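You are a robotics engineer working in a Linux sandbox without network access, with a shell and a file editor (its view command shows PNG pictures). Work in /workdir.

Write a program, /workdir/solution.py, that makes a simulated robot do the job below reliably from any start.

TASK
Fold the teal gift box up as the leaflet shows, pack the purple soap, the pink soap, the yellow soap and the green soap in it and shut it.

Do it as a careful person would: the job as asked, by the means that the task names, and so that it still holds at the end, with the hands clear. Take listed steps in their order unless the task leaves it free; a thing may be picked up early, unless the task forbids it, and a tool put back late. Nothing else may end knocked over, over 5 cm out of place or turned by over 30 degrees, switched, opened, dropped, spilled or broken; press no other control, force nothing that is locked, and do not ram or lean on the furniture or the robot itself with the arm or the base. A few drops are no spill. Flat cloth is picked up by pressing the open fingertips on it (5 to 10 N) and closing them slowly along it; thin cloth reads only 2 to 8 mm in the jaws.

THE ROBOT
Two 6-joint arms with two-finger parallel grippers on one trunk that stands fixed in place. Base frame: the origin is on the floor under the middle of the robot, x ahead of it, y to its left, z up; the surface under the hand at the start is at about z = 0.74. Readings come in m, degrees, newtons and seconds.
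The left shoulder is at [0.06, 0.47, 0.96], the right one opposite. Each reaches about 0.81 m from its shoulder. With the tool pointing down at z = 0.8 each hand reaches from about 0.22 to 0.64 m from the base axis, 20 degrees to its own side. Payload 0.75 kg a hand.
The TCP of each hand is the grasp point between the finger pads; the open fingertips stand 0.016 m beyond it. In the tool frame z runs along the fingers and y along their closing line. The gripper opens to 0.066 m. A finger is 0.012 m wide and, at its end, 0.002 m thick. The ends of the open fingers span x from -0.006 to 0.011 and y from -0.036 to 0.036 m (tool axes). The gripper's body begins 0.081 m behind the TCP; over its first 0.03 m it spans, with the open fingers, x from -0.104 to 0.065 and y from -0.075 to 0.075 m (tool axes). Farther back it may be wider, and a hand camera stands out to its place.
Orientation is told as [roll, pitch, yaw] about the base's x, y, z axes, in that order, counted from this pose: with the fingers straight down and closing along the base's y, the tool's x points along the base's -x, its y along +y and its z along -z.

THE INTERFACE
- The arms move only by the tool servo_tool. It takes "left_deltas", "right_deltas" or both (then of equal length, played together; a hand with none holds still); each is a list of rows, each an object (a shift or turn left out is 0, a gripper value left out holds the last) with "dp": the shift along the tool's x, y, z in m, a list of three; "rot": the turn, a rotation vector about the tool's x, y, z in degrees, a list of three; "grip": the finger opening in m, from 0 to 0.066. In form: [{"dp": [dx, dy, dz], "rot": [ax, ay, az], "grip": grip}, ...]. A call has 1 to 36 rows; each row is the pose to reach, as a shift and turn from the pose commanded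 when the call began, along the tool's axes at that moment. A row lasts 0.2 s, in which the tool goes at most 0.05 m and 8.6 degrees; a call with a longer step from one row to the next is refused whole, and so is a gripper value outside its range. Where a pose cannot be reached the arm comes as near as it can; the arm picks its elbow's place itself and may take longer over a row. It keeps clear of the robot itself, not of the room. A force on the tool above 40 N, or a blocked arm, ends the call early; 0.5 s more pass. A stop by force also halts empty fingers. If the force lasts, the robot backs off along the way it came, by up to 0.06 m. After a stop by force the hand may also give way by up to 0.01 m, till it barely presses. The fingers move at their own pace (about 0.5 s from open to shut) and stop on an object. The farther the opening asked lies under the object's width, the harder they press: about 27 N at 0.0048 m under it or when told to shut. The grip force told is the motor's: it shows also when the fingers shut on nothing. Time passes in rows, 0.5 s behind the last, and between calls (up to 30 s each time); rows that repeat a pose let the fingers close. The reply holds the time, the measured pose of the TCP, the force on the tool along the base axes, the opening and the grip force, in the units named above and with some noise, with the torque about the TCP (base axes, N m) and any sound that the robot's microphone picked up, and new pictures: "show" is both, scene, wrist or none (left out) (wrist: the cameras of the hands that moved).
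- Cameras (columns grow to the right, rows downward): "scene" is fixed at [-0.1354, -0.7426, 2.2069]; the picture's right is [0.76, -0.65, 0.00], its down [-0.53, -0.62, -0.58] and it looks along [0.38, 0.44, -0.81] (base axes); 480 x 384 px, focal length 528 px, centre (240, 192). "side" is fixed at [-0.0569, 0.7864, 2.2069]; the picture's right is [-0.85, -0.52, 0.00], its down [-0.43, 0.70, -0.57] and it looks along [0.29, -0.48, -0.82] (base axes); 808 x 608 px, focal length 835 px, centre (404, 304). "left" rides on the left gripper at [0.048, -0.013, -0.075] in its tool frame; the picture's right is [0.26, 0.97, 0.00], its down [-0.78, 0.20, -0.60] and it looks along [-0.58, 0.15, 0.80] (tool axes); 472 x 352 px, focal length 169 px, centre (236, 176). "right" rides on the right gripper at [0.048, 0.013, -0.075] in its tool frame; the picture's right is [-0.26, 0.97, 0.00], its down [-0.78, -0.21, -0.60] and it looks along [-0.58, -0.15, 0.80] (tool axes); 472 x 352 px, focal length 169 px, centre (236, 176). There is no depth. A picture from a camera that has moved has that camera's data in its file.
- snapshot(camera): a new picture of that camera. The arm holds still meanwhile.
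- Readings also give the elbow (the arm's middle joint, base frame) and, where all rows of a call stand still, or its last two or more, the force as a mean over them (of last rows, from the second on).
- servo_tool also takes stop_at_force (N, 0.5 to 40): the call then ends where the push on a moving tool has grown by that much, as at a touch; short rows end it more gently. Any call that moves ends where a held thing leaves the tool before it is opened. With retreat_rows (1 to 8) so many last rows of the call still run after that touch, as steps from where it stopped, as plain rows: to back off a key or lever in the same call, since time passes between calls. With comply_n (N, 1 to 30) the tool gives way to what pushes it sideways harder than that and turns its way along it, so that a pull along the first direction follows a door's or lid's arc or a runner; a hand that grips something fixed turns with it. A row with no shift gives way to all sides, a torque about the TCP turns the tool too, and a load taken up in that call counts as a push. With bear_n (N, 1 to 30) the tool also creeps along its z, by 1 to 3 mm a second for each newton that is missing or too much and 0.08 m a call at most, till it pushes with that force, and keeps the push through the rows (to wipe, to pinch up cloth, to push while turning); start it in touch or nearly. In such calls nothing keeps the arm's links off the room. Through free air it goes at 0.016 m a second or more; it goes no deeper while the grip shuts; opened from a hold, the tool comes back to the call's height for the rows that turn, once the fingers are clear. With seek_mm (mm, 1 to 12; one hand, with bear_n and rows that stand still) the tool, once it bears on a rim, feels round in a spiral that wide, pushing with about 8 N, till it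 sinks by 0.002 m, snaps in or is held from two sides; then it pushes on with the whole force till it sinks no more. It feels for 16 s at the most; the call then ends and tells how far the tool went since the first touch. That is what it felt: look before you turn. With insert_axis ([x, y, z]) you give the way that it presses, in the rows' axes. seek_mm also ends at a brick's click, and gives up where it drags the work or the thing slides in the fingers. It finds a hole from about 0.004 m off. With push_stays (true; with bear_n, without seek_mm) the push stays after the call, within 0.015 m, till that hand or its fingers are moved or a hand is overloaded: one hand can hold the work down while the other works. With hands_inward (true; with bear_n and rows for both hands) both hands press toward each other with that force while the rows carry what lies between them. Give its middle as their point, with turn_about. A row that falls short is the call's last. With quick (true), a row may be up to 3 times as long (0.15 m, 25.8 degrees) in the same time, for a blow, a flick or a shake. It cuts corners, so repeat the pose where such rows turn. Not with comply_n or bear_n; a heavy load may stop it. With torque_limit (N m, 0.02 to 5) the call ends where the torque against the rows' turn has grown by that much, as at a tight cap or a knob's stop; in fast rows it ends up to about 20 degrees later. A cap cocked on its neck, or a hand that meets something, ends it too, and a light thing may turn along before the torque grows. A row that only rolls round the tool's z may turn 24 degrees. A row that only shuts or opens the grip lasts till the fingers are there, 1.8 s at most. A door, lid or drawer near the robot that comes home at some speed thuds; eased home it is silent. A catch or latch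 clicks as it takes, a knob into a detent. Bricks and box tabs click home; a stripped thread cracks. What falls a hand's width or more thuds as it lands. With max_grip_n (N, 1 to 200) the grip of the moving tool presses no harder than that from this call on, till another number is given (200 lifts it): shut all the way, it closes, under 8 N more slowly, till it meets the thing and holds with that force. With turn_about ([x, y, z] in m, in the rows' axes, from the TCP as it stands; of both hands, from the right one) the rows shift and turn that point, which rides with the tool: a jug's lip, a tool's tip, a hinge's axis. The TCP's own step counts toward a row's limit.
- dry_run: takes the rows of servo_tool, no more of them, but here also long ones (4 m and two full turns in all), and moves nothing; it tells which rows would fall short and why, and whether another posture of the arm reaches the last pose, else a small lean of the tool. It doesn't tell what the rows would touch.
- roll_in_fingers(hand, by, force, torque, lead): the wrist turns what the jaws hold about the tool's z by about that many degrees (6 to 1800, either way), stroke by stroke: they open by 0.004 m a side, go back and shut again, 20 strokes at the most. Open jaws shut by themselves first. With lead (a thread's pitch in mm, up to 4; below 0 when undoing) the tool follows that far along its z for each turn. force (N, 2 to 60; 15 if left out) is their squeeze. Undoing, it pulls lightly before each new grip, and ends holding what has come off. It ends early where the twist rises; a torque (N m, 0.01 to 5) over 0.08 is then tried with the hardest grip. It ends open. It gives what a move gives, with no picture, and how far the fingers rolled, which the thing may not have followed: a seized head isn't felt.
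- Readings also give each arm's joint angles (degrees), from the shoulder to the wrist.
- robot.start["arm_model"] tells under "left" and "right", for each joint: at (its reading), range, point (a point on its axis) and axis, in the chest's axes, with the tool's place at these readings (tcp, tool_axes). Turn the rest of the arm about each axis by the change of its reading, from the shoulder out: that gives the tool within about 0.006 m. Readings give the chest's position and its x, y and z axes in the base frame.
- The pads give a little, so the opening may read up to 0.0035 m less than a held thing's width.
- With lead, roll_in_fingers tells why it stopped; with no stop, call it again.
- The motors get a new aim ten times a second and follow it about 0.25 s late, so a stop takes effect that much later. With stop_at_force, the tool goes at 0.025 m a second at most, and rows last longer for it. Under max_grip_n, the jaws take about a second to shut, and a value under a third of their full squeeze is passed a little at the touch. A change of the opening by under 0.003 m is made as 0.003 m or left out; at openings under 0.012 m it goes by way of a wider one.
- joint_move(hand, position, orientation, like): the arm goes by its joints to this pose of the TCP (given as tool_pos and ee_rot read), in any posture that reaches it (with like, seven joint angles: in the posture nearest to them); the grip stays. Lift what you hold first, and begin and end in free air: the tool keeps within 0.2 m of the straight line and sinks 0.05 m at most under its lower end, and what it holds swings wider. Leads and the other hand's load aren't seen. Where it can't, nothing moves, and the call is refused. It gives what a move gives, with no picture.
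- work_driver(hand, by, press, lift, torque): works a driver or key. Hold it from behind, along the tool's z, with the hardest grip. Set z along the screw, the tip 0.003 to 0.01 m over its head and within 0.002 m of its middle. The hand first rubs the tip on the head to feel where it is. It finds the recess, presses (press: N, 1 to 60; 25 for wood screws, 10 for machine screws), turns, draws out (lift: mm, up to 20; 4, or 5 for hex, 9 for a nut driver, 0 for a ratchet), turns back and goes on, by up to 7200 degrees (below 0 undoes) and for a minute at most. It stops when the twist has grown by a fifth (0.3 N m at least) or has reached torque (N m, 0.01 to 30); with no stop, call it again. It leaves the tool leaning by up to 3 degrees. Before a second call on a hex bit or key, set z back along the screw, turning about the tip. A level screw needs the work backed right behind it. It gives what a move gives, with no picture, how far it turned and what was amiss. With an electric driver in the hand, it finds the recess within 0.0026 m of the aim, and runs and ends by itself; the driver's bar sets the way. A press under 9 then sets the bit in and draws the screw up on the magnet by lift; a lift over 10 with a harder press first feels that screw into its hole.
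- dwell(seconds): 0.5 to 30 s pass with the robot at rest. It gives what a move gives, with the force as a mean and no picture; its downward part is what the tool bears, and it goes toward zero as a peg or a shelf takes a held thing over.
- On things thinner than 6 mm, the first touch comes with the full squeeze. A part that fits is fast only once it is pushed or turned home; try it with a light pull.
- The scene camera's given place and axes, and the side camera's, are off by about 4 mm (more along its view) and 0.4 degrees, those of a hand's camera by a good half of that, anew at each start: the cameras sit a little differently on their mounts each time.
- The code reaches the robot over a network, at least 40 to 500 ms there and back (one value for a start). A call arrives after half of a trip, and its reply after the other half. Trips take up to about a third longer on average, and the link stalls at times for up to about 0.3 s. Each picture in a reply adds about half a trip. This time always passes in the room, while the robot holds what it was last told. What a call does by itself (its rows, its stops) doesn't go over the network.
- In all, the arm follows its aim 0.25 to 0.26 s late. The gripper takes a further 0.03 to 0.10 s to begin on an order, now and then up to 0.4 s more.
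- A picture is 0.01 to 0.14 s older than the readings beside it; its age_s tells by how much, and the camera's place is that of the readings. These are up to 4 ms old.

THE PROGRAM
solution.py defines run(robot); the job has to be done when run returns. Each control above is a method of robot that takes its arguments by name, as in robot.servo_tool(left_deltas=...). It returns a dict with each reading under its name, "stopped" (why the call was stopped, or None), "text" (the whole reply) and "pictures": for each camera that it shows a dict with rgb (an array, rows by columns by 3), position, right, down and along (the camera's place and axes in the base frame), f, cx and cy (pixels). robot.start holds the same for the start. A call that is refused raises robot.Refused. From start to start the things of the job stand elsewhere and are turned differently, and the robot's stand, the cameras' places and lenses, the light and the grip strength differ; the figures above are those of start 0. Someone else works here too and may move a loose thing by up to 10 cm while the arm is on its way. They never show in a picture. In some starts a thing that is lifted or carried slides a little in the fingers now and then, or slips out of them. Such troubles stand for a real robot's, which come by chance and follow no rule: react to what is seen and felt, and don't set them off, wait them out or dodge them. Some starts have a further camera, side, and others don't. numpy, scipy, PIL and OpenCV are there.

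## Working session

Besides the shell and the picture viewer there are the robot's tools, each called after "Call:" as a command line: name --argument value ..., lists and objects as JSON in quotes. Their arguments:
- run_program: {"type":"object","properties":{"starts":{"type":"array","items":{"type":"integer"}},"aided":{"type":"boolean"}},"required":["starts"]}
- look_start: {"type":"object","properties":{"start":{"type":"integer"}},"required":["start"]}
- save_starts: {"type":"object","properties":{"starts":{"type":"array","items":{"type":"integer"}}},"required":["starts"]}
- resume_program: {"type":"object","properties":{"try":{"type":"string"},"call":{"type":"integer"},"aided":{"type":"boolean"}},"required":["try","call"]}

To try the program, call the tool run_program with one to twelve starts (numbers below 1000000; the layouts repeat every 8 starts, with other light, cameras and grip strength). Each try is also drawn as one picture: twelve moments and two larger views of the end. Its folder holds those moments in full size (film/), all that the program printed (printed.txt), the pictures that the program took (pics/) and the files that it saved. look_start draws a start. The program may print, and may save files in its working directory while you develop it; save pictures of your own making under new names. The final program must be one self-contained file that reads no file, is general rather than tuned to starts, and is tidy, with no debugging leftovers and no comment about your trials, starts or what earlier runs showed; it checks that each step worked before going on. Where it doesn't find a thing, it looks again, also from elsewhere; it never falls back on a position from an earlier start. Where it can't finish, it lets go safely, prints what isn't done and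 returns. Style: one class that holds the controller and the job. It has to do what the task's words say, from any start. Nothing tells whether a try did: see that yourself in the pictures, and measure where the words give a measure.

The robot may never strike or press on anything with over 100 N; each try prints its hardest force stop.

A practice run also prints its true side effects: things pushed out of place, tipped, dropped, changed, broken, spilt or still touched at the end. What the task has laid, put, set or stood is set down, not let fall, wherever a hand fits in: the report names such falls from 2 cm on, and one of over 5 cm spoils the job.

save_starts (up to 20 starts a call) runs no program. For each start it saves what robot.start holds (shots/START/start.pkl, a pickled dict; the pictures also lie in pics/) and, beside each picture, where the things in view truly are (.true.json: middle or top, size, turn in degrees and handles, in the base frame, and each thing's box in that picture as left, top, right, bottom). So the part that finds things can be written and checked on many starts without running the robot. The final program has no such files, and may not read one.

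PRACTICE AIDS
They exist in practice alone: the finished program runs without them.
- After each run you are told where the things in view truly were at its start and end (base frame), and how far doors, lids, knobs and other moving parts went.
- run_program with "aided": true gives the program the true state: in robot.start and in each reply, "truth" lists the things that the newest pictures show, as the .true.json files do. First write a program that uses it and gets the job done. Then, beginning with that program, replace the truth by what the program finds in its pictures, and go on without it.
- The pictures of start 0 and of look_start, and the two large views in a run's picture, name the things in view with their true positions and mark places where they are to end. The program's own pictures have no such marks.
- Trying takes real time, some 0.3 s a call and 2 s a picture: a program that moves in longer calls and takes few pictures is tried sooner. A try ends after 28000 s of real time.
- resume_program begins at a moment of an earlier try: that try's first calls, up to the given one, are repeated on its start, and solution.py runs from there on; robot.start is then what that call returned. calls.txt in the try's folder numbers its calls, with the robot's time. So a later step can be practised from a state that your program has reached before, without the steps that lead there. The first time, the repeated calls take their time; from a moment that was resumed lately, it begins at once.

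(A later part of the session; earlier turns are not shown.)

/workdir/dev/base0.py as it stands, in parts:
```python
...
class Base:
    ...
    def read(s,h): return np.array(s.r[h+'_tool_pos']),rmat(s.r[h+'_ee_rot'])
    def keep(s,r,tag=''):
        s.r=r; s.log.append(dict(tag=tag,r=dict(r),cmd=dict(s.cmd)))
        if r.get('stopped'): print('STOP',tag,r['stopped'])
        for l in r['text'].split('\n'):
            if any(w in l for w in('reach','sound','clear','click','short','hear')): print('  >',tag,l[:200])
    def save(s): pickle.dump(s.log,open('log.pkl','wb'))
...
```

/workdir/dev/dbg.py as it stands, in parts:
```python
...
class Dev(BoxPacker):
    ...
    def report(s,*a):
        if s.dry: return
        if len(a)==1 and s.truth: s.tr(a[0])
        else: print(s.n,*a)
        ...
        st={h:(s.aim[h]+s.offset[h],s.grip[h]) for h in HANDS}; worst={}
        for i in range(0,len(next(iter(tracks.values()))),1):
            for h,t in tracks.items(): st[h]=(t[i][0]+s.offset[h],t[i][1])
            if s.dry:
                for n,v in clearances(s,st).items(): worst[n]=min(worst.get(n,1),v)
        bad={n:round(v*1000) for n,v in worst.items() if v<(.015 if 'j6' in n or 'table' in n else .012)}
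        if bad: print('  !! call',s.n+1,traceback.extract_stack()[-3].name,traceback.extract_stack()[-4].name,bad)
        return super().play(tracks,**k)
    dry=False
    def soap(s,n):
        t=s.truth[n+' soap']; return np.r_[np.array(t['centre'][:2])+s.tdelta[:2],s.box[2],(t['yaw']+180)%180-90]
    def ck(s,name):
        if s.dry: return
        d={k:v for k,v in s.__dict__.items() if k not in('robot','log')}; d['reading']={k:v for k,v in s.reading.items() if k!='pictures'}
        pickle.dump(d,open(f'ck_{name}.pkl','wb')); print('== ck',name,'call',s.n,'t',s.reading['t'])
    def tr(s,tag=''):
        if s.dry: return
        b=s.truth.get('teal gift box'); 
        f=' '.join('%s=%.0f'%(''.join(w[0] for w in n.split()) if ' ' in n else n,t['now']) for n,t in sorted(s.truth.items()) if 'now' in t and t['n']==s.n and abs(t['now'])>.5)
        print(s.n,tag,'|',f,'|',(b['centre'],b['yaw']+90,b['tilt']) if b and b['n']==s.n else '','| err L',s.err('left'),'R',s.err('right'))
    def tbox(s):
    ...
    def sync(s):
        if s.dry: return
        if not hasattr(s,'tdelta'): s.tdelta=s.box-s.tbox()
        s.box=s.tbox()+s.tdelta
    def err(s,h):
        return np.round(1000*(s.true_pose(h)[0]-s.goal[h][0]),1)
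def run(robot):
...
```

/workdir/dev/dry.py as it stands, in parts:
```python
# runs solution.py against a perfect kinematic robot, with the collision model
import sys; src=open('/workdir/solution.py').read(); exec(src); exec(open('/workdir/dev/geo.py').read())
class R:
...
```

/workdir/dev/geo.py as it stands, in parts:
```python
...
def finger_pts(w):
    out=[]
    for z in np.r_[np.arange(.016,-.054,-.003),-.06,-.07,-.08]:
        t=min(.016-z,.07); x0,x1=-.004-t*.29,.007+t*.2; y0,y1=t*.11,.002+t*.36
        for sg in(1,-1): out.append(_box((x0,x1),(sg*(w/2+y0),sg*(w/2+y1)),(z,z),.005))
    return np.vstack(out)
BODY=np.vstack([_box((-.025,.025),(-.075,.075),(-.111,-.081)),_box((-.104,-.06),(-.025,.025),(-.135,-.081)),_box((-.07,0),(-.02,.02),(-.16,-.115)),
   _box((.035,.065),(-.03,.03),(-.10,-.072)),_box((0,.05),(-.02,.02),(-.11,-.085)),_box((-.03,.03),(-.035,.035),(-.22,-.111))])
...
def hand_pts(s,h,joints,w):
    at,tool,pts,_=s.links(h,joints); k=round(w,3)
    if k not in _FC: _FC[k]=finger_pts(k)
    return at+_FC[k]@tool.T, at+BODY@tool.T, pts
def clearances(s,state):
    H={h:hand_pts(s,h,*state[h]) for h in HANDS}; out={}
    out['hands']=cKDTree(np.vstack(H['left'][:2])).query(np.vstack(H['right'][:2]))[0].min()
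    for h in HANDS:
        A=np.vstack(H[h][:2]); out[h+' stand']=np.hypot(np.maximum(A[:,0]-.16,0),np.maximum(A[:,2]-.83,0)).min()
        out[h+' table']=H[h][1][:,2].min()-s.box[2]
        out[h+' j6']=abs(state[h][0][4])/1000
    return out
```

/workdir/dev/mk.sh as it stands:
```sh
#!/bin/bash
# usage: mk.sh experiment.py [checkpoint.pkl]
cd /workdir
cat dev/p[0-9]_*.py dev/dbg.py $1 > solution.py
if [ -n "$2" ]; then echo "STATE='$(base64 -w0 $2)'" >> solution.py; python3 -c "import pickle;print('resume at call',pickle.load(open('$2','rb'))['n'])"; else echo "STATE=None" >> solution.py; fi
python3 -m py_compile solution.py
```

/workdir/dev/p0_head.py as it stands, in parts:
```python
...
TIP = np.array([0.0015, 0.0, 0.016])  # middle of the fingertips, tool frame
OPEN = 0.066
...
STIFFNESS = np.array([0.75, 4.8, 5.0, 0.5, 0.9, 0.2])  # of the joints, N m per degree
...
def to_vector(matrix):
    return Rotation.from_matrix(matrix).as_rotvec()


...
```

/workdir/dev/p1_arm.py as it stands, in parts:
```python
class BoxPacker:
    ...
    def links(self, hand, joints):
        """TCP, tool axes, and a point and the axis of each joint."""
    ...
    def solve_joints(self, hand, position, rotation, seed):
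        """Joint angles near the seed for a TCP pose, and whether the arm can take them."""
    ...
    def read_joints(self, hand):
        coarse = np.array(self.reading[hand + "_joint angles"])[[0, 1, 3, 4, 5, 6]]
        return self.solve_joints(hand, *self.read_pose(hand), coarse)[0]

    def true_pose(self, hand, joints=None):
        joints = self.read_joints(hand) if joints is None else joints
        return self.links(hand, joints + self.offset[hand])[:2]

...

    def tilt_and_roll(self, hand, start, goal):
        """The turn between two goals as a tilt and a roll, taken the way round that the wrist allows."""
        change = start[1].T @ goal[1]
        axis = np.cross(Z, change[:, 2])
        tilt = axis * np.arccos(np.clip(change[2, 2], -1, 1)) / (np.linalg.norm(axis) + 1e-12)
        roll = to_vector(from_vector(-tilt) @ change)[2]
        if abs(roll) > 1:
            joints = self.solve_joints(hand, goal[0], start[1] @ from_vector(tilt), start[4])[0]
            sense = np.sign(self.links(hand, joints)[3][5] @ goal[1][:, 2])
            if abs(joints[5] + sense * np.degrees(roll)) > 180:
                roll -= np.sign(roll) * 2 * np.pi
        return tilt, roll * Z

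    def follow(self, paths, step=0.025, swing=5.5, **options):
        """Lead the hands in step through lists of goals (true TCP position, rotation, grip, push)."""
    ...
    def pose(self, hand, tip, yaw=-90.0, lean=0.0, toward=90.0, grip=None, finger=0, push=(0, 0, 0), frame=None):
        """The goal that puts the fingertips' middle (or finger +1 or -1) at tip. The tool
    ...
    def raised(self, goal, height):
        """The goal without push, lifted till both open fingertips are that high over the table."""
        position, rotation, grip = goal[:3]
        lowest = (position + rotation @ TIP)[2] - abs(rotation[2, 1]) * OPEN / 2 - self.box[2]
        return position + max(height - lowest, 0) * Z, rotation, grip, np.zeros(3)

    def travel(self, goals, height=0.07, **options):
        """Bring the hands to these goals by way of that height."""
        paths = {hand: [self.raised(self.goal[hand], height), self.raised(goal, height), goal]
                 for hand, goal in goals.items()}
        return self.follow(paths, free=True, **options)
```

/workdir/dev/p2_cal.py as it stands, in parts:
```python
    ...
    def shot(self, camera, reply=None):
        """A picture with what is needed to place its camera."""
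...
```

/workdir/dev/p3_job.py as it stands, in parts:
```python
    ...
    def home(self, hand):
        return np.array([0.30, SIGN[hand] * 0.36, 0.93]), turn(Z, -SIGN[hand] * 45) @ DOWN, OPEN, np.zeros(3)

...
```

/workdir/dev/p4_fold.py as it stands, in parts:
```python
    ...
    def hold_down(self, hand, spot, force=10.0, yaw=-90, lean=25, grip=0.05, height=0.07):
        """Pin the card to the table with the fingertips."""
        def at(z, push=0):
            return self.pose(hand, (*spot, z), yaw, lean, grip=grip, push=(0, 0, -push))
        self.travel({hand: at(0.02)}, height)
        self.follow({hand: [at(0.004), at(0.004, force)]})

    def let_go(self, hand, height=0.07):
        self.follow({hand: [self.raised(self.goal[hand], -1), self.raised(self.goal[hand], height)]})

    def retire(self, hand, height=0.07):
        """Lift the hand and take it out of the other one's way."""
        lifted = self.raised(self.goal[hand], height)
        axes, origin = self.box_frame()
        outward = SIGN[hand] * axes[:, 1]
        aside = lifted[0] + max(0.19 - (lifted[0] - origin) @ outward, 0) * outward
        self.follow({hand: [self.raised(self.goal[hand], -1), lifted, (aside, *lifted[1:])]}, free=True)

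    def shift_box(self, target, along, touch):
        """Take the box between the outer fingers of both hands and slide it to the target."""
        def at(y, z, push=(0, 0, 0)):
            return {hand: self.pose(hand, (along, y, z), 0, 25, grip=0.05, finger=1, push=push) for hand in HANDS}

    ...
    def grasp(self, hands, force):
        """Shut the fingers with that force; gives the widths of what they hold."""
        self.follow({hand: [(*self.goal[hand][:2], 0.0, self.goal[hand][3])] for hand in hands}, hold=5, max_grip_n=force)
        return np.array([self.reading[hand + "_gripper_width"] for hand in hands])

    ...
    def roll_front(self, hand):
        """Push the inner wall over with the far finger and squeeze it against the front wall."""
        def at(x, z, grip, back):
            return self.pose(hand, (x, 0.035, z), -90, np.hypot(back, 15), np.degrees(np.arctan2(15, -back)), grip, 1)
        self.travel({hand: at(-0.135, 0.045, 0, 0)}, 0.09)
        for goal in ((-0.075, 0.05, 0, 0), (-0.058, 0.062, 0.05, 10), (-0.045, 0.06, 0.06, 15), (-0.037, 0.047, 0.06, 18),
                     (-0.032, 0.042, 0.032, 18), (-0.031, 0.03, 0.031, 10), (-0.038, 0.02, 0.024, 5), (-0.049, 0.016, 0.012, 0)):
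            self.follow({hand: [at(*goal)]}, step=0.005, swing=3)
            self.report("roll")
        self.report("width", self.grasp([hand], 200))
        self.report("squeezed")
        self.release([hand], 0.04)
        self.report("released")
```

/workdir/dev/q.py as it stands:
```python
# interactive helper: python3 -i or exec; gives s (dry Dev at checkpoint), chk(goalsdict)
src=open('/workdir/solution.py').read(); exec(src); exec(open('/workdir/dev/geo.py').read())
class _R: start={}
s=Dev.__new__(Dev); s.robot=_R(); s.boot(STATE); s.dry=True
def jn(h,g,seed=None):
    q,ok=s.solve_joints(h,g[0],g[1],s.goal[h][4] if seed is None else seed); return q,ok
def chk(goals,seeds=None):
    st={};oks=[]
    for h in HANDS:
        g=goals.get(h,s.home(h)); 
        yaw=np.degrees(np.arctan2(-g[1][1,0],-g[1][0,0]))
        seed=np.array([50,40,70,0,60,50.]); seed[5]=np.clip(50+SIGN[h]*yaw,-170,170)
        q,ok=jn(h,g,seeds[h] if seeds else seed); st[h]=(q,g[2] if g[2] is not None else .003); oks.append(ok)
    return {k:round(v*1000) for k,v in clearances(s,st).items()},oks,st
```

Call:
resume_program --try "025_start5" --call 77 --aided true

```text
start 5: the program ran to its end; ended at 318 s after 8 calls; force stops 0; side effects: gift is still touched; picture: runs/026_start5/film.png
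truly, at the start (base frame, m): teal gift box middle [0.403, 0.03, 0.741], turned -87.0 degrees; purple soap middle [0.4, 0.305, 0.749], turned -98.0 degrees; teal gift box inside top [0.404, 0.03, 0.743], turned -87.0 degrees; pink soap middle [0.583, 0.272, 0.749], turned -66.0 degrees; yellow soap middle [0.308, -0.215, 0.749], turned -73.0 degrees; green soap middle [0.587, -0.198, 0.749], turned -85.0 degrees; teal gift box right front ear middle [0.329, -0.106, 0.741], turned to 0.0 degrees (shut 90.0, open 0.0); teal gift box right side middle [0.41, -0.102, 0.741], turned to 0.0 degrees (shut 90.0, open 0.0); teal gift box left side middle [0.395, 0.162, 0.741], turned to 0.0 degrees (shut 90.0, open 0.0); teal gift box left front ear middle [0.314, 0.157, 0.741], turned to 0.0 degrees (shut 90.0, open 0.0); teal gift box front wall middle [0.323, 0.025, 0.741], turned to -0.0 degrees (shut 90.0, open 0.0); teal gift box wall top middle [0.299, 0.024, 0.741], turned to -0.0 degrees (shut 90.0, open 0.0); teal gift box left back ear middle [0.474, 0.166, 0.741], turned to 0.0 degrees (shut 90.0, open 0.0); teal gift box right back ear middle [0.489, -0.097, 0.741], turned to 0.0 degrees (shut 90.0, open 0.0); teal gift box inner wall middle [0.276, 0.023, 0.741], turned to -0.0 degrees (shut 90.0, open 0.0); teal gift box back wall middle [0.482, 0.034, 0.741], turned to -0.0 degrees (shut 90.0, open 0.0)
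truly, at the end (base frame, m): teal gift box middle [0.335, 0.0, 0.741], turned -89.0 degrees; purple soap middle [0.4, 0.305, 0.749], turned -98.0 degrees; teal gift box inside top [0.337, 0.0, 0.743], turned -89.0 degrees; pink soap middle [0.583, 0.272, 0.749], turned -66.0 degrees; yellow soap middle [0.358, -0.292, 0.749], turned -89.0 degrees; green soap middle [0.587, -0.198, 0.749], turned -85.0 degrees; teal gift box inner wall middle [0.227, -0.003, 0.788], turned to 1.1 degrees (shut 90.0, open 0.0); teal gift box back wall middle [0.415, 0.002, 0.742], turned to 0.0 degrees (shut 90.0, open 0.0); teal gift box wall top middle [0.244, -0.002, 0.772], turned to 1.0 degrees (shut 90.0, open 0.0); teal gift box right back ear middle [0.395, -0.093, 0.767], turned to 85.9 degrees (shut 90.0, open 0.0); teal gift box front wall middle [0.261, -0.002, 0.756], turned to 42.9 degrees (shut 90.0, open 0.0); teal gift box left front ear middle [0.275, 0.09, 0.768], turned to 85.6 degrees (shut 90.0, open 0.0); teal gift box right side middle [0.338, -0.117, 0.761], turned to 74.5 degrees (shut 90.0, open 0.0); teal gift box left back ear middle [0.39, 0.095, 0.767], turned to 85.8 degrees (shut 90.0, open 0.0); teal gift box right front ear middle [0.28, -0.094, 0.768], turned to 85.6 degrees (shut 90.0, open 0.0); teal gift box left side middle [0.332, 0.116, 0.762], turned to 76.0 degrees (shut 90.0, open 0.0)
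truly, parts that move: teal gift box right front ear turns from 90 (shut) to 0 (open) degrees: 0 at the start, 0 to 144.5 on the way, 85.6 at the end; teal gift box right side turns from 90 (shut) to 0 (open) degrees: 0 at the start, 0 to 89.7 on the way, 74.5 at the end; teal gift box left side turns from 90 (shut) to 0 (open) degrees: 0 at the start, 0 to 90.2 on the way, 76 at the end; teal gift box left front ear turns from 90 (shut) to 0 (open) degrees: 0 at the start, 0 to 144.6 on the way, 85.6 at the end; teal gift box front wall turns from 90 (shut) to 0 (open) degrees: -0 at the start, -1.6 to 85.4 on the way, 42.9 at the end; teal gift box wall top turns from 90 (shut) to 0 (open) degrees: -0 at the start, -0 to 2.7 on the way, 1 at the end; teal gift box left back ear turns from 90 (shut) to 0 (open) degrees: 0 at the start, 0 to 144.8 on the way, 85.8 at the end; teal gift box right back ear turns from 90 (shut) to 0 (open) degrees: 0 at the start, 0 to 145.2 on the way, 85.9 at the end
83 front up | front=85 inner=1 lbe=86 lfe=88 ls=76 rbe=86 rfe=88 rs=74 top=3 | ([0.335, 0.0, 0.741], 1.0, 0) | err L [-2.   2.8 -5.4] R [ 0.1 -2.4  0.1]
84 front rest | front=43 inner=1 lbe=86 lfe=86 ls=76 rbe=86 rfe=86 rs=74 top=1 | ([0.335, 0.0, 0.741], 1.0, 0) | err L [ 1.3 -0.6 -0.1] R [ 0.1 -2.4  0.1]
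== ck front call 84 t 313.3
  > 85 left hand out of reach, approached as far as the arm can: row 19 (row 19: the arm would meet the robot's body; short by 0.014 m and 0.0 degrees)
       ~~~~^^^
  File "solution.py", line 799, in main
    s.roll_front('left'); s.let_go('left'); s.retire('left'); s.retire('right'); s.sync(); s.tr('after')
    ~~~~~~~~~~~~^^^^^^^^
  File "solution.py", line 716, in roll_front
    self.travel({hand: at(-0.135, 0.045, 0, 0)}, 0.09)
    ~~~~~~~~~~~^^^^^^^^^^^^^^^^^^^^^^^^^^^^^^^^^^^^^^^
  File "solution.py", line 357, in travel
    return self.follow(paths, free=True, **options)
           ~~~~~~~~~~~^^^^^^^^^^^^^^^^^^^^^^^^^^^^^
  File "solution.py", line 316, in follow
    return self.play(tracks, **options)
           ~~~~~~~~~^^^^^^^^^^^^^^^^^^^
  File "solution.py", line 759, in play
    return super().play(tracks,**k)
           ~~~~~~~~~~~~^^^^^^^^^^^^
  File "solution.py", line 260, in play
    raise Trouble("the arm was stopped: " + str(reply["stopped"] or "out of reach"))
<run_path>.Trouble: the arm was stopped: out of reach
```

```bash
cd /workdir; cat > dev/e14.py <<'E'
def main(s):
    if s.dry: return
    h='left'; out=[]
    s.retire('right'); s.follow({h:[s.raised(s.goal[h],.12)],'right':[s.home('right')]})
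    origin,axes=s.command[h]
    for yaw,lean,toward,grip in ((-90,0,90,0),(-90,0,90,.066),(-90,15,90,0),(-90,15,90,.06),(-90,25,140,.06),(-90,25,180,.03),(0,0,90,.066),(0,25,90,.05),(-25,45,65,.066),(-35,45,55,.066),(-45,45,45,.066),(0,45,90,.066),(-170,0,90,.04),(-135,0,90,.04)):
        for z in (-.01,.015,.04,.06,.08):
            P=[s.pose(h,(x,.06,z),yaw,lean,toward,grip) for x in np.r_[0,0,np.arange(-.02,-.185,-.005)]]
            rows=[{"dp":(axes.T@(p[0]-origin)).tolist(),"rot":np.degrees(to_vector(axes.T@p[1])).tolist(),"grip":grip} for p in P]
            try: r=s.robot.dry_run(left_deltas=rows); out.append(((yaw,lean,toward,grip,z),P,r['text']))
            except Exception as e: print(e); break
    pickle.dump(out,open('keep.pkl','wb')); print(out[0][2][:600])
E
dev/mk.sh dev/e14.py runs/026_start5/ck_front.pkl
```

```text
resume at call 84
```

Call:
resume_program --try "026_start5" --call 84 --aided true

```text
start 5: the program ran to its end; ended at 351 s after 72 calls; force stops 0; side effects: none; picture: runs/027_start5/film.png
truly, at the start (base frame, m): teal gift box middle [0.403, 0.03, 0.741], turned -87.0 degrees; purple soap middle [0.4, 0.305, 0.749], turned -98.0 degrees; teal gift box inside top [0.404, 0.03, 0.743], turned -87.0 degrees; pink soap middle [0.583, 0.272, 0.749], turned -66.0 degrees; yellow soap middle [0.308, -0.215, 0.749], turned -73.0 degrees; green soap middle [0.587, -0.198, 0.749], turned -85.0 degrees; teal gift box right front ear middle [0.329, -0.106, 0.741], turned to 0.0 degrees (shut 90.0, open 0.0); teal gift box right side middle [0.41, -0.102, 0.741], turned to 0.0 degrees (shut 90.0, open 0.0); teal gift box left side middle [0.395, 0.162, 0.741], turned to 0.0 degrees (shut 90.0, open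 0.0); teal gift box left front ear middle [0.314, 0.157, 0.741], turned to 0.0 degrees (shut 90.0, open 0.0); teal gift box front wall middle [0.323, 0.025, 0.741], turned to -0.0 degrees (shut 90.0, open 0.0); teal gift box wall top middle [0.299, 0.024, 0.741], turned to -0.0 degrees (shut 90.0, open 0.0); teal gift box left back ear middle [0.474, 0.166, 0.741], turned to 0.0 degrees (shut 90.0, open 0.0); teal gift box right back ear middle [0.489, -0.097, 0.741], turned to 0.0 degrees (shut 90.0, open 0.0); teal gift box inner wall middle [0.276, 0.023, 0.741], turned to -0.0 degrees (shut 90.0, open 0.0); teal gift box back wall middle [0.482, 0.034, 0.741], turned to -0.0 degrees (shut 90.0, open 0.0)
truly, at the end (base frame, m): teal gift box middle [0.336, 0.001, 0.742], turned -89.0 degrees; purple soap middle [0.4, 0.305, 0.749], turned -98.0 degrees; teal gift box inside top [0.337, 0.001, 0.743], turned -89.0 degrees; pink soap middle [0.583, 0.272, 0.749], turned -66.0 degrees; yellow soap middle [0.358, -0.292, 0.749], turned -89.0 degrees; green soap middle [0.587, -0.198, 0.749], turned -85.0 degrees; teal gift box left front ear middle [0.276, 0.091, 0.768], turned to 85.6 degrees (shut 90.0, open 0.0); teal gift box inner wall middle [0.228, -0.001, 0.788], turned to 1.1 degrees (shut 90.0, open 0.0); teal gift box wall top middle [0.244, -0.001, 0.772], turned to 1.0 degrees (shut 90.0, open 0.0); teal gift box left side middle [0.333, 0.118, 0.762], turned to 76.0 degrees (shut 90.0, open 0.0); teal gift box front wall middle [0.262, -0.001, 0.756], turned to 42.9 degrees (shut 90.0, open 0.0); teal gift box left back ear middle [0.391, 0.096, 0.767], turned to 85.8 degrees (shut 90.0, open 0.0); teal gift box right front ear middle [0.28, -0.092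, 0.768], turned to 85.6 degrees (shut 90.0, open 0.0); teal gift box back wall middle [0.416, 0.003, 0.742], turned to 0.0 degrees (shut 90.0, open 0.0); teal gift box right side middle [0.339, -0.116, 0.761], turned to 74.5 degrees (shut 90.0, open 0.0); teal gift box right back ear middle [0.395, -0.092, 0.767], turned to 85.9 degrees (shut 90.0, open 0.0)
truly, parts that move: teal gift box right front ear turns from 90 (shut) to 0 (open) degrees: 0 at the start, 0 to 88.1 on the way, 85.6 at the end; teal gift box right side turns from 90 (shut) to 0 (open) degrees: 0 at the start, 0 to 74.8 on the way, 74.5 at the end; teal gift box left side turns from 90 (shut) to 0 (open) degrees: 0 at the start, 0 to 76.4 on the way, 76 at the end; teal gift box left front ear turns from 90 (shut) to 0 (open) degrees: 0 at the start, 0 to 88.2 on the way, 85.6 at the end; teal gift box front wall turns from 90 (shut) to 0 (open) degrees: -0 at the start, -0 to 85.4 on the way, 42.9 at the end; teal gift box wall top turns from 90 (shut) to 0 (open) degrees: -0 at the start, -0 to 2.7 on the way, 1 at the end; teal gift box left back ear turns from 90 (shut) to 0 (open) degrees: 0 at the start, 0 to 85.8 on the way, 85.8 at the end; teal gift box right back ear turns from 90 (shut) to 0 (open) degrees: 0 at the start, 0 to 85.9 on the way, 85.9 at the end
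left hand would fall short: row 16, 17, 18, 19, 20, 21, 22, 23, 24, 25, 26, 27, 28, 29, 30, 31, 32, 33, 34, 35 (row 16: the arm would meet the robot's body; short by 0.006 m and 0.0 degrees; no clear posture reaches the last pose from here)
```

```bash
cd /workdir; cat > /tmp/t.py <<'E'
exec(open('/workdir/dev/q.py').read())
import re
D=pickle.load(open('runs/027_start5/keep.pkl','rb')); last=None
for key,P,t in D:
    m=re.search(r'row (\d+): the arm would meet.*?short by ([\d.]+)',t)
    if key[:4]!=last: print('\n',key[:4],end=': '); last=key[:4]
    if not m: print('-' if 'short' not in t else '?',end=' | '); continue
    p=P[int(m.group(1))-1]
    A=p[0]+np.vstack([finger_pts(key[3]),BODY])@p[1].T
    d=np.hypot(np.maximum(A[:,0]-.16,0),np.maximum(A[:,2]-.83,0)); i=d.argmin()
    tip=p[0]+p[1]@TIP
    print('tip %.3f,%.3f d%.0f s%s (%.3f,%.3f)'%(tip[0],tip[2],d.min()*1000,m.group(2)[2:],A[i,0],A[i,2]),end=' | ')
E
python3 /tmp/t.py
```

```text
 (-90, 0, 90, 0): tip 0.244,0.731 d9 s006 (0.169,0.828) | tip 0.229,0.756 d23 s005 (0.155,0.853) | tip 0.224,0.781 d42 s006 (0.199,0.844) | tip 0.214,0.801 d39 s007 (0.197,0.843) | tip 0.209,0.821 d41 s003 (0.198,0.845) | 
 (-90, 0, 90, 0.066): tip 0.244,0.731 d9 s006 (0.169,0.828) | tip 0.229,0.756 d9 s005 (0.169,0.832) | tip 0.224,0.781 d11 s006 (0.169,0.835) | tip 0.214,0.801 d8 s007 (0.167,0.834) | tip 0.209,0.821 d10 s003 (0.170,0.833) | 
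 (-90, 15, 90, 0): tip 0.244,0.731 d8 s006 (0.168,0.828) | tip 0.229,0.756 d13 s006 (0.153,0.843) | tip 0.224,0.781 d38 s008 (0.193,0.849) | tip 0.219,0.801 d42 s004 (0.198,0.846) | tip 0.209,0.821 d40 s004 (0.197,0.844) | 
 (-90, 15, 90, 0.06): tip 0.244,0.731 d8 s006 (0.168,0.828) | tip 0.229,0.756 d11 s006 (0.171,0.824) | tip 0.224,0.781 d11 s008 (0.170,0.834) | tip 0.219,0.801 d14 s004 (0.173,0.835) | tip 0.209,0.821 d12 s004 (0.172,0.833) | 
 (-90, 25, 140, 0.06): tip 0.279,0.731 d6 s004 (0.166,0.829) | tip 0.274,0.756 d6 s006 (0.166,0.831) | tip 0.249,0.781 d8 s007 (0.147,0.838) | tip 0.244,0.801 d13 s003 (0.170,0.838) | tip 0.224,0.821 d11 s004 (0.168,0.838) | 
 (-90, 25, 180, 0.03): tip 0.284,0.731 d2 s006 (0.162,0.814) | tip 0.284,0.756 d6 s006 (0.166,0.830) | tip 0.264,0.781 d7 s005 (0.156,0.837) | tip 0.244,0.801 d23 s008 (0.177,0.846) | tip 0.224,0.821 d23 s008 (0.177,0.845) | 
 (0, 0, 90, 0.066): tip 0.229,0.731 d5 s007 (0.165,0.828) | tip 0.194,0.756 d14 s008 (0.174,0.832) | tip 0.189,0.781 d13 s003 (0.173,0.832) | tip 0.184,0.801 d12 s004 (0.171,0.834) | tip 0.179,0.821 d11 s004 (0.171,0.833) | 
 (0, 25, 90, 0.05): tip 0.234,0.731 d9 s004 (0.169,0.823) | tip 0.194,0.756 d0 s007 (0.160,0.827) | tip 0.194,0.781 d11 s008 (0.169,0.837) | tip 0.194,0.801 d16 s004 (0.175,0.835) | tip 0.184,0.821 d12 s004 (0.171,0.834) | 
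 (-25, 45, 65, 0.066): tip 0.204,0.731 d3 s003 (0.163,0.814) | tip 0.199,0.756 d3 s005 (0.163,0.827) | tip 0.184,0.781 d0 s007 (0.158,0.828) | tip 0.189,0.801 d13 s003 (0.165,0.842) | tip 0.169,0.821 d14 s003 (0.174,0.798) | 
 (-35, 45, 55, 0.066): tip 0.189,0.731 d0 s005 (0.159,0.814) | tip 0.189,0.756 d4 s005 (0.163,0.833) | tip 0.189,0.781 d11 s006 (0.171,0.806) | tip 0.189,0.801 d11 s006 (0.171,0.826) | tip 0.164,0.821 d13 s004 (0.173,0.798) | 
 (-45, 45, 45, 0.066): tip 0.189,0.731 d8 s005 (0.168,0.756) | tip 0.189,0.756 d8 s008 (0.168,0.781) | tip 0.194,0.781 d13 s003 (0.173,0.806) | tip 0.194,0.801 d13 s004 (0.173,0.826) | tip 0.159,0.821 d11 s005 (0.171,0.798) | 
 (0, 45, 90, 0.066): tip 0.234,0.731 d9 s005 (0.169,0.792) | tip 0.229,0.756 d4 s006 (0.164,0.817) | tip 0.194,0.781 d0 s008 (0.159,0.828) | tip 0.194,0.801 d8 s007 (0.168,0.831) | tip 0.194,0.821 d11 s008 (0.169,0.836) | 
 (-170, 0, 90, 0.04): tip 0.209,0.731 d0 s004 (0.101,0.828) | tip 0.209,0.756 d15 s004 (0.175,0.832) | tip 0.199,0.781 d12 s007 (0.171,0.835) | tip 0.189,0.801 d9 s008 (0.168,0.834) | tip 0.179,0.821 d6 s008 (0.165,0.833) | 
 (-135, 0, 90, 0.04): tip 0.234,0.731 d0 s007 (0.143,0.828) | tip 0.229,0.756 d17 s007 (0.177,0.832) | tip 0.224,0.781 d20 s005 (0.178,0.838) | tip 0.209,0.801 d15 s008 (0.173,0.837) | tip 0.199,0.821 d14 s006 (0.173,0.836) | 
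```

```bash
cd /workdir
python3 - <<'E'
p='/workdir/dev/geo.py'; t=open(p).read()
t=t.replace("A=np.vstack(H[h][:2]); out[h+' stand']=np.hypot(np.maximum(A[:,0]-.16,0),np.maximum(A[:,2]-.83,0)).min()",
"A=np.vstack(hand_pts(s,h,state[h][0],.066)[:2]); out[h+' stand']=np.hypot(np.maximum(A[:,0]-.16,0),np.maximum(A[:,2]-.83,0)).min()-.019")
open(p,'w').write(t)
E
cat > dev/e13.py <<'E'
def main(s):
    s.retire('left'); s.retire('right'); s.shift_box((.39,0),.0,.1129); s.sync(); s.tr('shifted')
    s.hold_down('right', (0.025, 0.0), 15, yaw=-90, lean=35); s.ck('front')
    s.roll_front('left'); s.let_go('left'); s.retire('left'); s.retire('right'); s.sync(); s.tr('after')
    s.ck('rolled'); s.shot('left'); s.shot('right')
E
sed -i 's/yaw=-90, lean=35/yaw=90, lean=30/' dev/e13.py
dev/mk.sh dev/e13.py runs/026_start5/ck_front.pkl; python3 dev/dry.py
```

```text
resume at call 84
  !! call 85 retire main {'left stand': -2}
dry: calls 108 time 64
```

```bash
cd /workdir; sed -i "s/    s.retire('left'); s.retire('right'); s.shift_box/    s.follow({'left':[s.scoop('left',-.09,.16,.03,55)]}); s.retire('left'); s.retire('right'); s.shift_box/" dev/e13.py; dev/mk.sh dev/e13.py runs/026_start5/ck_front.pkl; python3 dev/dry.py
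```

```text
resume at call 84
dry: calls 109 time 65
```

Call:
resume_program --try "026_start5" --call 84 --aided true

```text
start 5: the program ran to its end; ended at 379 s after 25 calls; force stops 0; side effects: none; picture: runs/028_start5/film.png
truly, at the start (base frame, m): teal gift box middle [0.403, 0.03, 0.741], turned -87.0 degrees; purple soap middle [0.4, 0.305, 0.749], turned -98.0 degrees; teal gift box inside top [0.404, 0.03, 0.743], turned -87.0 degrees; pink soap middle [0.583, 0.272, 0.749], turned -66.0 degrees; yellow soap middle [0.308, -0.215, 0.749], turned -73.0 degrees; green soap middle [0.587, -0.198, 0.749], turned -85.0 degrees; teal gift box right front ear middle [0.329, -0.106, 0.741], turned to 0.0 degrees (shut 90.0, open 0.0); teal gift box right side middle [0.41, -0.102, 0.741], turned to 0.0 degrees (shut 90.0, open 0.0); teal gift box left side middle [0.395, 0.162, 0.741], turned to 0.0 degrees (shut 90.0, open 0.0); teal gift box left front ear middle [0.314, 0.157, 0.741], turned to 0.0 degrees (shut 90.0, open 0.0); teal gift box front wall middle [0.323, 0.025, 0.741], turned to -0.0 degrees (shut 90.0, open 0.0); teal gift box wall top middle [0.299, 0.024, 0.741], turned to -0.0 degrees (shut 90.0, open 0.0); teal gift box left back ear middle [0.474, 0.166, 0.741], turned to 0.0 degrees (shut 90.0, open 0.0); teal gift box right back ear middle [0.489, -0.097, 0.741], turned to 0.0 degrees (shut 90.0, open 0.0); teal gift box inner wall middle [0.276, 0.023, 0.741], turned to -0.0 degrees (shut 90.0, open 0.0); teal gift box back wall middle [0.482, 0.034, 0.741], turned to -0.0 degrees (shut 90.0, open 0.0)
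truly, at the end (base frame, m): teal gift box middle [0.406, 0.001, 0.742], turned -96.0 degrees; purple soap middle [0.4, 0.305, 0.749], turned -98.0 degrees; teal gift box inside top [0.407, 0.001, 0.743], turned -96.0 degrees; pink soap middle [0.583, 0.272, 0.749], turned -66.0 degrees; yellow soap middle [0.358, -0.292, 0.749], turned -89.0 degrees; green soap middle [0.587, -0.198, 0.749], turned -85.0 degrees; teal gift box right side middle [0.394, -0.116, 0.761], turned to 73.7 degrees (shut 90.0, open 0.0); teal gift box right back ear middle [0.454, -0.099, 0.768], turned to 85.7 degrees (shut 90.0, open 0.0); teal gift box left front ear middle [0.357, 0.098, 0.768], turned to 85.6 degrees (shut 90.0, open 0.0); teal gift box left side middle [0.417, 0.117, 0.761], turned to 75.3 degrees (shut 90.0, open 0.0); teal gift box right front ear middle [0.339, -0.085, 0.768], turned to 85.6 degrees (shut 90.0, open 0.0); teal gift box right lid wing middle [0.55, -0.135, 0.742], turned to 0.4 degrees (shut 90.0, open 0.0); teal gift box left back ear middle [0.472, 0.089, 0.767], turned to 85.5 degrees (shut 90.0, open 0.0); teal gift box inner wall middle [0.306, 0.011, 0.796], turned to 1.1 degrees (shut 90.0, open 0.0); teal gift box wall top middle [0.32, 0.009, 0.777], turned to 1.0 degrees (shut 90.0, open 0.0); teal gift box front wall middle [0.334, 0.008, 0.758], turned to 52.5 degrees (shut 90.0, open 0.0)
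truly, parts that move: teal gift box right front ear turns from 90 (shut) to 0 (open) degrees: 0 at the start, 0 to 98.2 on the way, 85.6 at the end; teal gift box right side turns from 90 (shut) to 0 (open) degrees: 0 at the start, 0 to 74.5 on the way, 73.7 at the end; teal gift box left side turns from 90 (shut) to 0 (open) degrees: 0 at the start, 0 to 76.3 on the way, 75.3 at the end; teal gift box left front ear turns from 90 (shut) to 0 (open) degrees: 0 at the start, 0 to 99.2 on the way, 85.6 at the end; teal gift box front wall turns from 90 (shut) to 0 (open) degrees: -0 at the start, -0 to 92.6 on the way, 52.5 at the end; teal gift box wall top turns from 90 (shut) to 0 (open) degrees: -0 at the start, -0 to 10.8 on the way, 1 at the end; teal gift box left back ear turns from 90 (shut) to 0 (open) degrees: 0 at the start, 0 to 85.8 on the way, 85.5 at the end; teal gift box right back ear turns from 90 (shut) to 0 (open) degrees: 0 at the start, 0 to 85.9 on the way, 85.7 at the end
91 shifted | front=43 inner=1 lbe=86 lfe=86 ls=76 rbe=86 rfe=86 rs=74 top=1 | ([0.392, 0.006, 0.742], 0.0, 0) | err L [-0.   0.7 -0.5] R [-0.1 -1.4 -2.9]
== ck front call 93 t 341.9
95 roll | front=68 inner=10 lbe=86 lfe=86 ls=76 rbe=86 rfe=86 rs=74 top=11 | ([0.396, 0.003, 0.741], 1.0, 0) | err L [ -9.2 -12.   12.3] R [ 3.9 -4.7 -0.1]
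96 roll | front=87 inner=5 lbe=86 lfe=89 ls=76 rbe=86 rfe=89 rs=74 top=6 | ([0.396, 0.003, 0.741], 1.0, 0) | err L [-3.  -1.7 -1.1] R [ 3.8 -4.7 -0.1]
97 roll | front=88 inner=5 lbe=86 lfe=89 ls=76 rbe=86 rfe=89 rs=74 top=6 | ([0.396, 0.003, 0.741], 0.0, 0) | err L [-11.6  -3.9   0. ] R [ 4.3 -5.1 -0.1]
98 roll | front=90 inner=2 lbe=86 lfe=90 ls=76 rbe=86 rfe=91 rs=74 top=4 | ([0.398, 0.002, 0.741], 0.0, 0) | err L [-16.7  -9.6   2.9] R [ 5.6 -6.1 -0.2]
99 roll | front=91 inner=2 lbe=86 lfe=92 ls=76 rbe=86 rfe=91 rs=74 top=3 | ([0.399, 0.002, 0.741], -1.0, 0) | err L [-20.4  -8.6   0.1] R [ 6.9 -6.8 -0.1]
100 roll | front=91 inner=3 lbe=86 lfe=92 ls=76 rbe=86 rfe=92 rs=74 top=4 | ([0.401, 0.001, 0.741], -2.0, 0) | err L [-26.7 -14.9   3.6] R [ 8.6 -8.4 -0.2]
101 roll | front=91 inner=2 lbe=86 lfe=94 ls=76 rbe=86 rfe=94 rs=74 top=4 | ([0.401, 0.001, 0.741], -2.0, 0) | err L [-24.7 -15.4   4.8] R [ 8.8 -8.5 -0.2]
102 roll | front=92 inner=2 lbe=86 lfe=95 ls=76 rbe=86 rfe=94 rs=74 top=4 | ([0.402, 0.001, 0.741], -2.0, 0) | err L [-18.5 -11.6   3.5] R [ 9.  -8.5 -0.1]
103 width [0.]
103 squeezed | front=91 inner=2 lbe=86 lfe=94 ls=76 rbe=86 rfe=93 rs=74 top=4 | ([0.402, 0.001, 0.741], -3.0, 0) | err L [-11.4  -7.3   1.3] R [ 9.5 -8.3 -0.2]
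104 released | front=93 inner=1 lbe=86 lfe=99 ls=75 rbe=86 rfe=98 rs=74 top=3 | ([0.405, -0.002, 0.741], -4.0, 0) | err L [-28.6 -13.1   0.6] R [ 12.5 -10.8   0.1]
107 after | front=52 inner=1 lbe=86 lfe=86 ls=75 rbe=86 rfe=86 rs=74 top=1 | ([0.406, 0.001, 0.742], -6.0, 0) | err L [ 0.3 -0.   0.5] R [ 0.5  0.1 -1.9]
== ck rolled call 107 t 377.4
```

```bash
cd /workdir; python3 - <<'E'
p='dev/p4_fold.py'; t=open(p).read()
i=t.index("        self.travel({hand: at(-0.135"); j=t.index('        self.report("width", self.grasp([hand]')
t=t[:i]+'''        self.travel({hand: at(-0.145, 0.05, 0, 0)}, 0.09)
        for goal in ((-0.1, 0.06, 0, 0), (-0.066, 0.076, 0.03, 10), (-0.054, 0.077, 0.05, 15), (-0.045, 0.074, 0.06, 15), (-0.032, 0.063, 0.06, 18),
                     (-0.027, 0.047, 0.055, 22), (-0.027, 0.04, 0.038, 22), (-0.031, 0.031, 0.032, 12), (-0.041, 0.019, 0.021, 5), (-0.049, 0.016, 0.012, 0)):
            self.follow({hand: [at(*goal)]}, step=0.005, swing=3)
            self.stiffen(hand)
            self.follow({hand: [at(*goal)]})
            self.stiffen(hand)
            self.report("roll")
'''+t[j:]
open(p,'w').write(t)
p='dev/p1_arm.py'; t=open(p).read()
t=t.replace('''    def tilt_and_roll(self''','''    def stiffen(self, hand):
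        """Lean the soft waist joint against what has pushed it off its goal."""
        miss = self.read_joints(hand)[0] + self.offset[hand][0] - self.goal[hand][4][0]
        self.trim[hand][0] = np.clip(self.trim[hand][0] + miss, -6, 6)

    def tilt_and_roll(self''')
open(p,'w').write(t)
p='dev/dbg.py'; t=open(p).read()
t=t.replace("""'| err L',s.err('left'),'R',s.err('right'))""","""'| err L',s.err('left'),'R',s.err('right'),'Ft %.1f %.1f'%(s.ft('left'),s.ft('right')))
    def ft(s,h):
        q=s.read_joints(h); c=s.solve_joints(h,*s.command[h],q)[0]; at,tool,P,A=s.links(h,q)
        m=np.cross(A[0],at+tool@TIP-P[0]); return (c-q)[0]*STIFFNESS[0]/np.linalg.norm(m)*np.sign(m[0])""")
t=t.replace("and abs(t['now'])>.5)","and abs(t['now']-s.shown.get(n,0))>1.5)\n        s.shown={**s.shown,**{n:t['now'] for n,t in s.truth.items() if 'now' in t and t['n']==s.n and abs(t['now']-s.shown.get(n,0))>1.5}}")
t=t.replace("    dry=False\n","    dry=False; shown={}\n").replace("return np.round(1000*(s.true_pose(h)[0]-s.goal[h][0]),1)","return np.round(1000*(s.true_pose(h)[0]-s.goal[h][0])).astype(int)")
open(p,'w').write(t)
E
cat > dev/e13.py <<'E'
def main(s):
    s.roll_front('left'); s.trim['left']*=0; s.let_go('left'); s.retire('left'); s.retire('right'); s.sync(); s.tr('after')
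    s.ck('rolled'); s.shot('left'); s.shot('right')
E
dev/mk.sh dev/e13.py runs/028_start5/ck_front.pkl; python3 dev/dry.py
```

```text
resume at call 93
  !! call 94 travel roll_front {'left stand': 11}
dry: calls 121 time 53
```

Call:
resume_program --try "028_start5" --call 93 --aided true

```text
start 5: the program ran to its end; ended at 374 s after 18 calls; force stops 1, the hardest at 40 N; side effects: gift is still touched; gift inner is still touched; picture: runs/029_start5/film.png
truly, at the start (base frame, m): teal gift box middle [0.403, 0.03, 0.741], turned -87.0 degrees; purple soap middle [0.4, 0.305, 0.749], turned -98.0 degrees; teal gift box inside top [0.404, 0.03, 0.743], turned -87.0 degrees; pink soap middle [0.583, 0.272, 0.749], turned -66.0 degrees; yellow soap middle [0.308, -0.215, 0.749], turned -73.0 degrees; green soap middle [0.587, -0.198, 0.749], turned -85.0 degrees; teal gift box right front ear middle [0.329, -0.106, 0.741], turned to 0.0 degrees (shut 90.0, open 0.0); teal gift box right side middle [0.41, -0.102, 0.741], turned to 0.0 degrees (shut 90.0, open 0.0); teal gift box left side middle [0.395, 0.162, 0.741], turned to 0.0 degrees (shut 90.0, open 0.0); teal gift box left front ear middle [0.314, 0.157, 0.741], turned to 0.0 degrees (shut 90.0, open 0.0); teal gift box front wall middle [0.323, 0.025, 0.741], turned to -0.0 degrees (shut 90.0, open 0.0); teal gift box wall top middle [0.299, 0.024, 0.741], turned to -0.0 degrees (shut 90.0, open 0.0); teal gift box left back ear middle [0.474, 0.166, 0.741], turned to 0.0 degrees (shut 90.0, open 0.0); teal gift box right back ear middle [0.489, -0.097, 0.741], turned to 0.0 degrees (shut 90.0, open 0.0); teal gift box inner wall middle [0.276, 0.023, 0.741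], turned to -0.0 degrees (shut 90.0, open 0.0); teal gift box back wall middle [0.482, 0.034, 0.741], turned to -0.0 degrees (shut 90.0, open 0.0)
truly, at the end (base frame, m): teal gift box middle [0.415, -0.006, 0.741], turned -101.0 degrees; purple soap middle [0.4, 0.305, 0.749], turned -98.0 degrees; teal gift box inside top [0.417, -0.006, 0.743], turned -101.0 degrees; pink soap middle [0.583, 0.272, 0.749], turned -66.0 degrees; yellow soap middle [0.358, -0.292, 0.749], turned -89.0 degrees; green soap middle [0.587, -0.198, 0.749], turned -85.0 degrees; teal gift box inner wall middle [0.365, 0.004, 0.809], turned to 3.1 degrees (shut 90.0, open 0.0); teal gift box wall top middle [0.36, 0.004, 0.786], turned to 4.6 degrees (shut 90.0, open 0.0); teal gift box front wall middle [0.358, 0.005, 0.762], turned to 94.3 degrees (shut 90.0, open 0.0); teal gift box back wall middle [0.493, -0.021, 0.742], turned to 0.0 degrees (shut 90.0, open 0.0); teal gift box left front ear middle [0.383, 0.099, 0.771], turned to 99.8 degrees (shut 90.0, open 0.0); teal gift box right back ear middle [0.453, -0.112, 0.769], turned to 85.7 degrees (shut 90.0, open 0.0); teal gift box right side middle [0.392, -0.123, 0.761], turned to 68.9 degrees (shut 90.0, open 0.0); teal gift box left back ear middle [0.49, 0.08, 0.77], turned to 85.5 degrees (shut 90.0, open 0.0); teal gift box right front ear middle [0.347, -0.09, 0.77], turned to 101.3 degrees (shut 90.0, open 0.0); teal gift box left side middle [0.438, 0.112, 0.76], turned to 65.7 degrees (shut 90.0, open 0.0)
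truly, parts that move: teal gift box right front ear turns from 90 (shut) to 0 (open) degrees: 0 at the start, 0 to 128.5 on the way, 101.3 at the end; teal gift box right side turns from 90 (shut) to 0 (open) degrees: 0 at the start, 0 to 74.5 on the way, 68.9 at the end; teal gift box left side turns from 90 (shut) to 0 (open) degrees: 0 at the start, 0 to 76.3 on the way, 65.7 at the end; teal gift box left front ear turns from 90 (shut) to 0 (open) degrees: 0 at the start, 0 to 124.4 on the way, 99.8 at the end; teal gift box front wall turns from 90 (shut) to 0 (open) degrees: -0 at the start, -0 to 99.6 on the way, 94.3 at the end; teal gift box wall top turns from 90 (shut) to 0 (open) degrees: -0 at the start, -2.7 to 4.7 on the way, 4.6 at the end; teal gift box left back ear turns from 90 (shut) to 0 (open) degrees: 0 at the start, 0 to 85.8 on the way, 85.5 at the end; teal gift box right back ear turns from 90 (shut) to 0 (open) degrees: 0 at the start, 0 to 85.9 on the way, 85.7 at the end
96 roll | front=52 lbe=86 lfe=86 ls=76 rbe=86 rfe=86 rs=74 | ([0.393, 0.005, 0.741], 0.0, 0) | err L [-13  -3   3] R [ 2 -3  0] Ft 4.8 -0.4
98 roll | front=86 inner=3 lfe=88 rfe=88 top=4 | ([0.396, 0.005, 0.741], 0.0, 0) | err L [ 7 -1  4] R [ 3 -4  0] Ft 2.0 -0.5
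100 roll | front=90 | ([0.396, 0.005, 0.741], -1.0, 0) | err L [2 0 2] R [ 3 -4  0] Ft 1.4 -0.6
102 roll | lfe=90 rfe=90 | ([0.398, 0.004, 0.741], -1.0, 0) | err L [-5 -3  2] R [ 4 -5  0] Ft 3.6 -0.7
104 roll | front=96 inner=-2 lfe=114 ls=74 rfe=111 rs=73 top=1 | ([0.403, 0.001, 0.741], -5.0, 0) | err L [-8 -5  3] R [10 -9  0] Ft 6.7 -1.7
106 roll | front=99 inner=-5 lfe=122 ls=68 rfe=127 rs=70 top=-3 | ([0.411, -0.002, 0.741], -9.0, 0) | err L [ 0 -2  4] R [ 16 -13   0] Ft 6.5 -2.5
108 roll | lfe=119 ls=66 | ([0.412, -0.003, 0.741], -9.0, 0) | err L [ 1 -2 11] R [ 17 -14   0] Ft 6.9 -2.6
110 roll | front=96 inner=1 lfe=104 rfe=107 top=3 | ([0.414, -0.005, 0.741], -11.0, 0) | err L [ 6 -4 20] R [ 22 -17   0] Ft 6.2 -3.3
  > 111 stopped in row 3 (left hand): the force on the tool passed its limit at 40 N (the readings are from after the stop); the commanded pose is now the measured one
ution.py", line 810, in main
    s.roll_front('left'); s.trim['left']*=0; s.let_go('left'); s.retire('left'); s.retire('right'); s.sync(); s.tr('after')
    ~~~~~~~~~~~~^^^^^^^^
  File "solution.py", line 724, in roll_front
    self.follow({hand: [at(*goal)]}, step=0.005, swing=3)
    ~~~~~~~~~~~^^^^^^^^^^^^^^^^^^^^^^^^^^^^^^^^^^^^^^^^^^
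  File "solution.py", line 321, in follow
    return self.play(tracks, **options)
           ~~~~~~~~~^^^^^^^^^^^^^^^^^^^
  File "solution.py", line 767, in play
    return super().play(tracks,**k)
           ~~~~~~~~~~~~^^^^^^^^^^^^
  File "solution.py", line 260, in play
    raise Trouble("the arm was stopped: " + str(reply["stopped"] or "out of reach"))
<run_path>.Trouble: the arm was stopped: stopped in row 3 (left hand): the force on the tool passed its limit at 40 N (the readings are from after the stop); the commanded pose is now the measured one
```

```bash
cd /workdir; ls runs/029_start5/film runs/029_start5/pics | head -40; python3 - <<'E'
from PIL import Image
im=Image.open('/workdir/runs/029_start5/film.png'); print(im.size); im.crop((0,600,1280,1000)).save('/tmp/a.png')
E
```

```text
runs/029_start5/film:
00_309s.png
01_309s.png
02_327s.png
03_327s.png
04_327s.png
05_347s.png
06_347s.png
07_365s.png
08_365s.png
09_365s.png
10_374s.png
11_374s.png
(1280, 1000)ls: cannot access 'runs/029_start5/pics': No such file or directory
```

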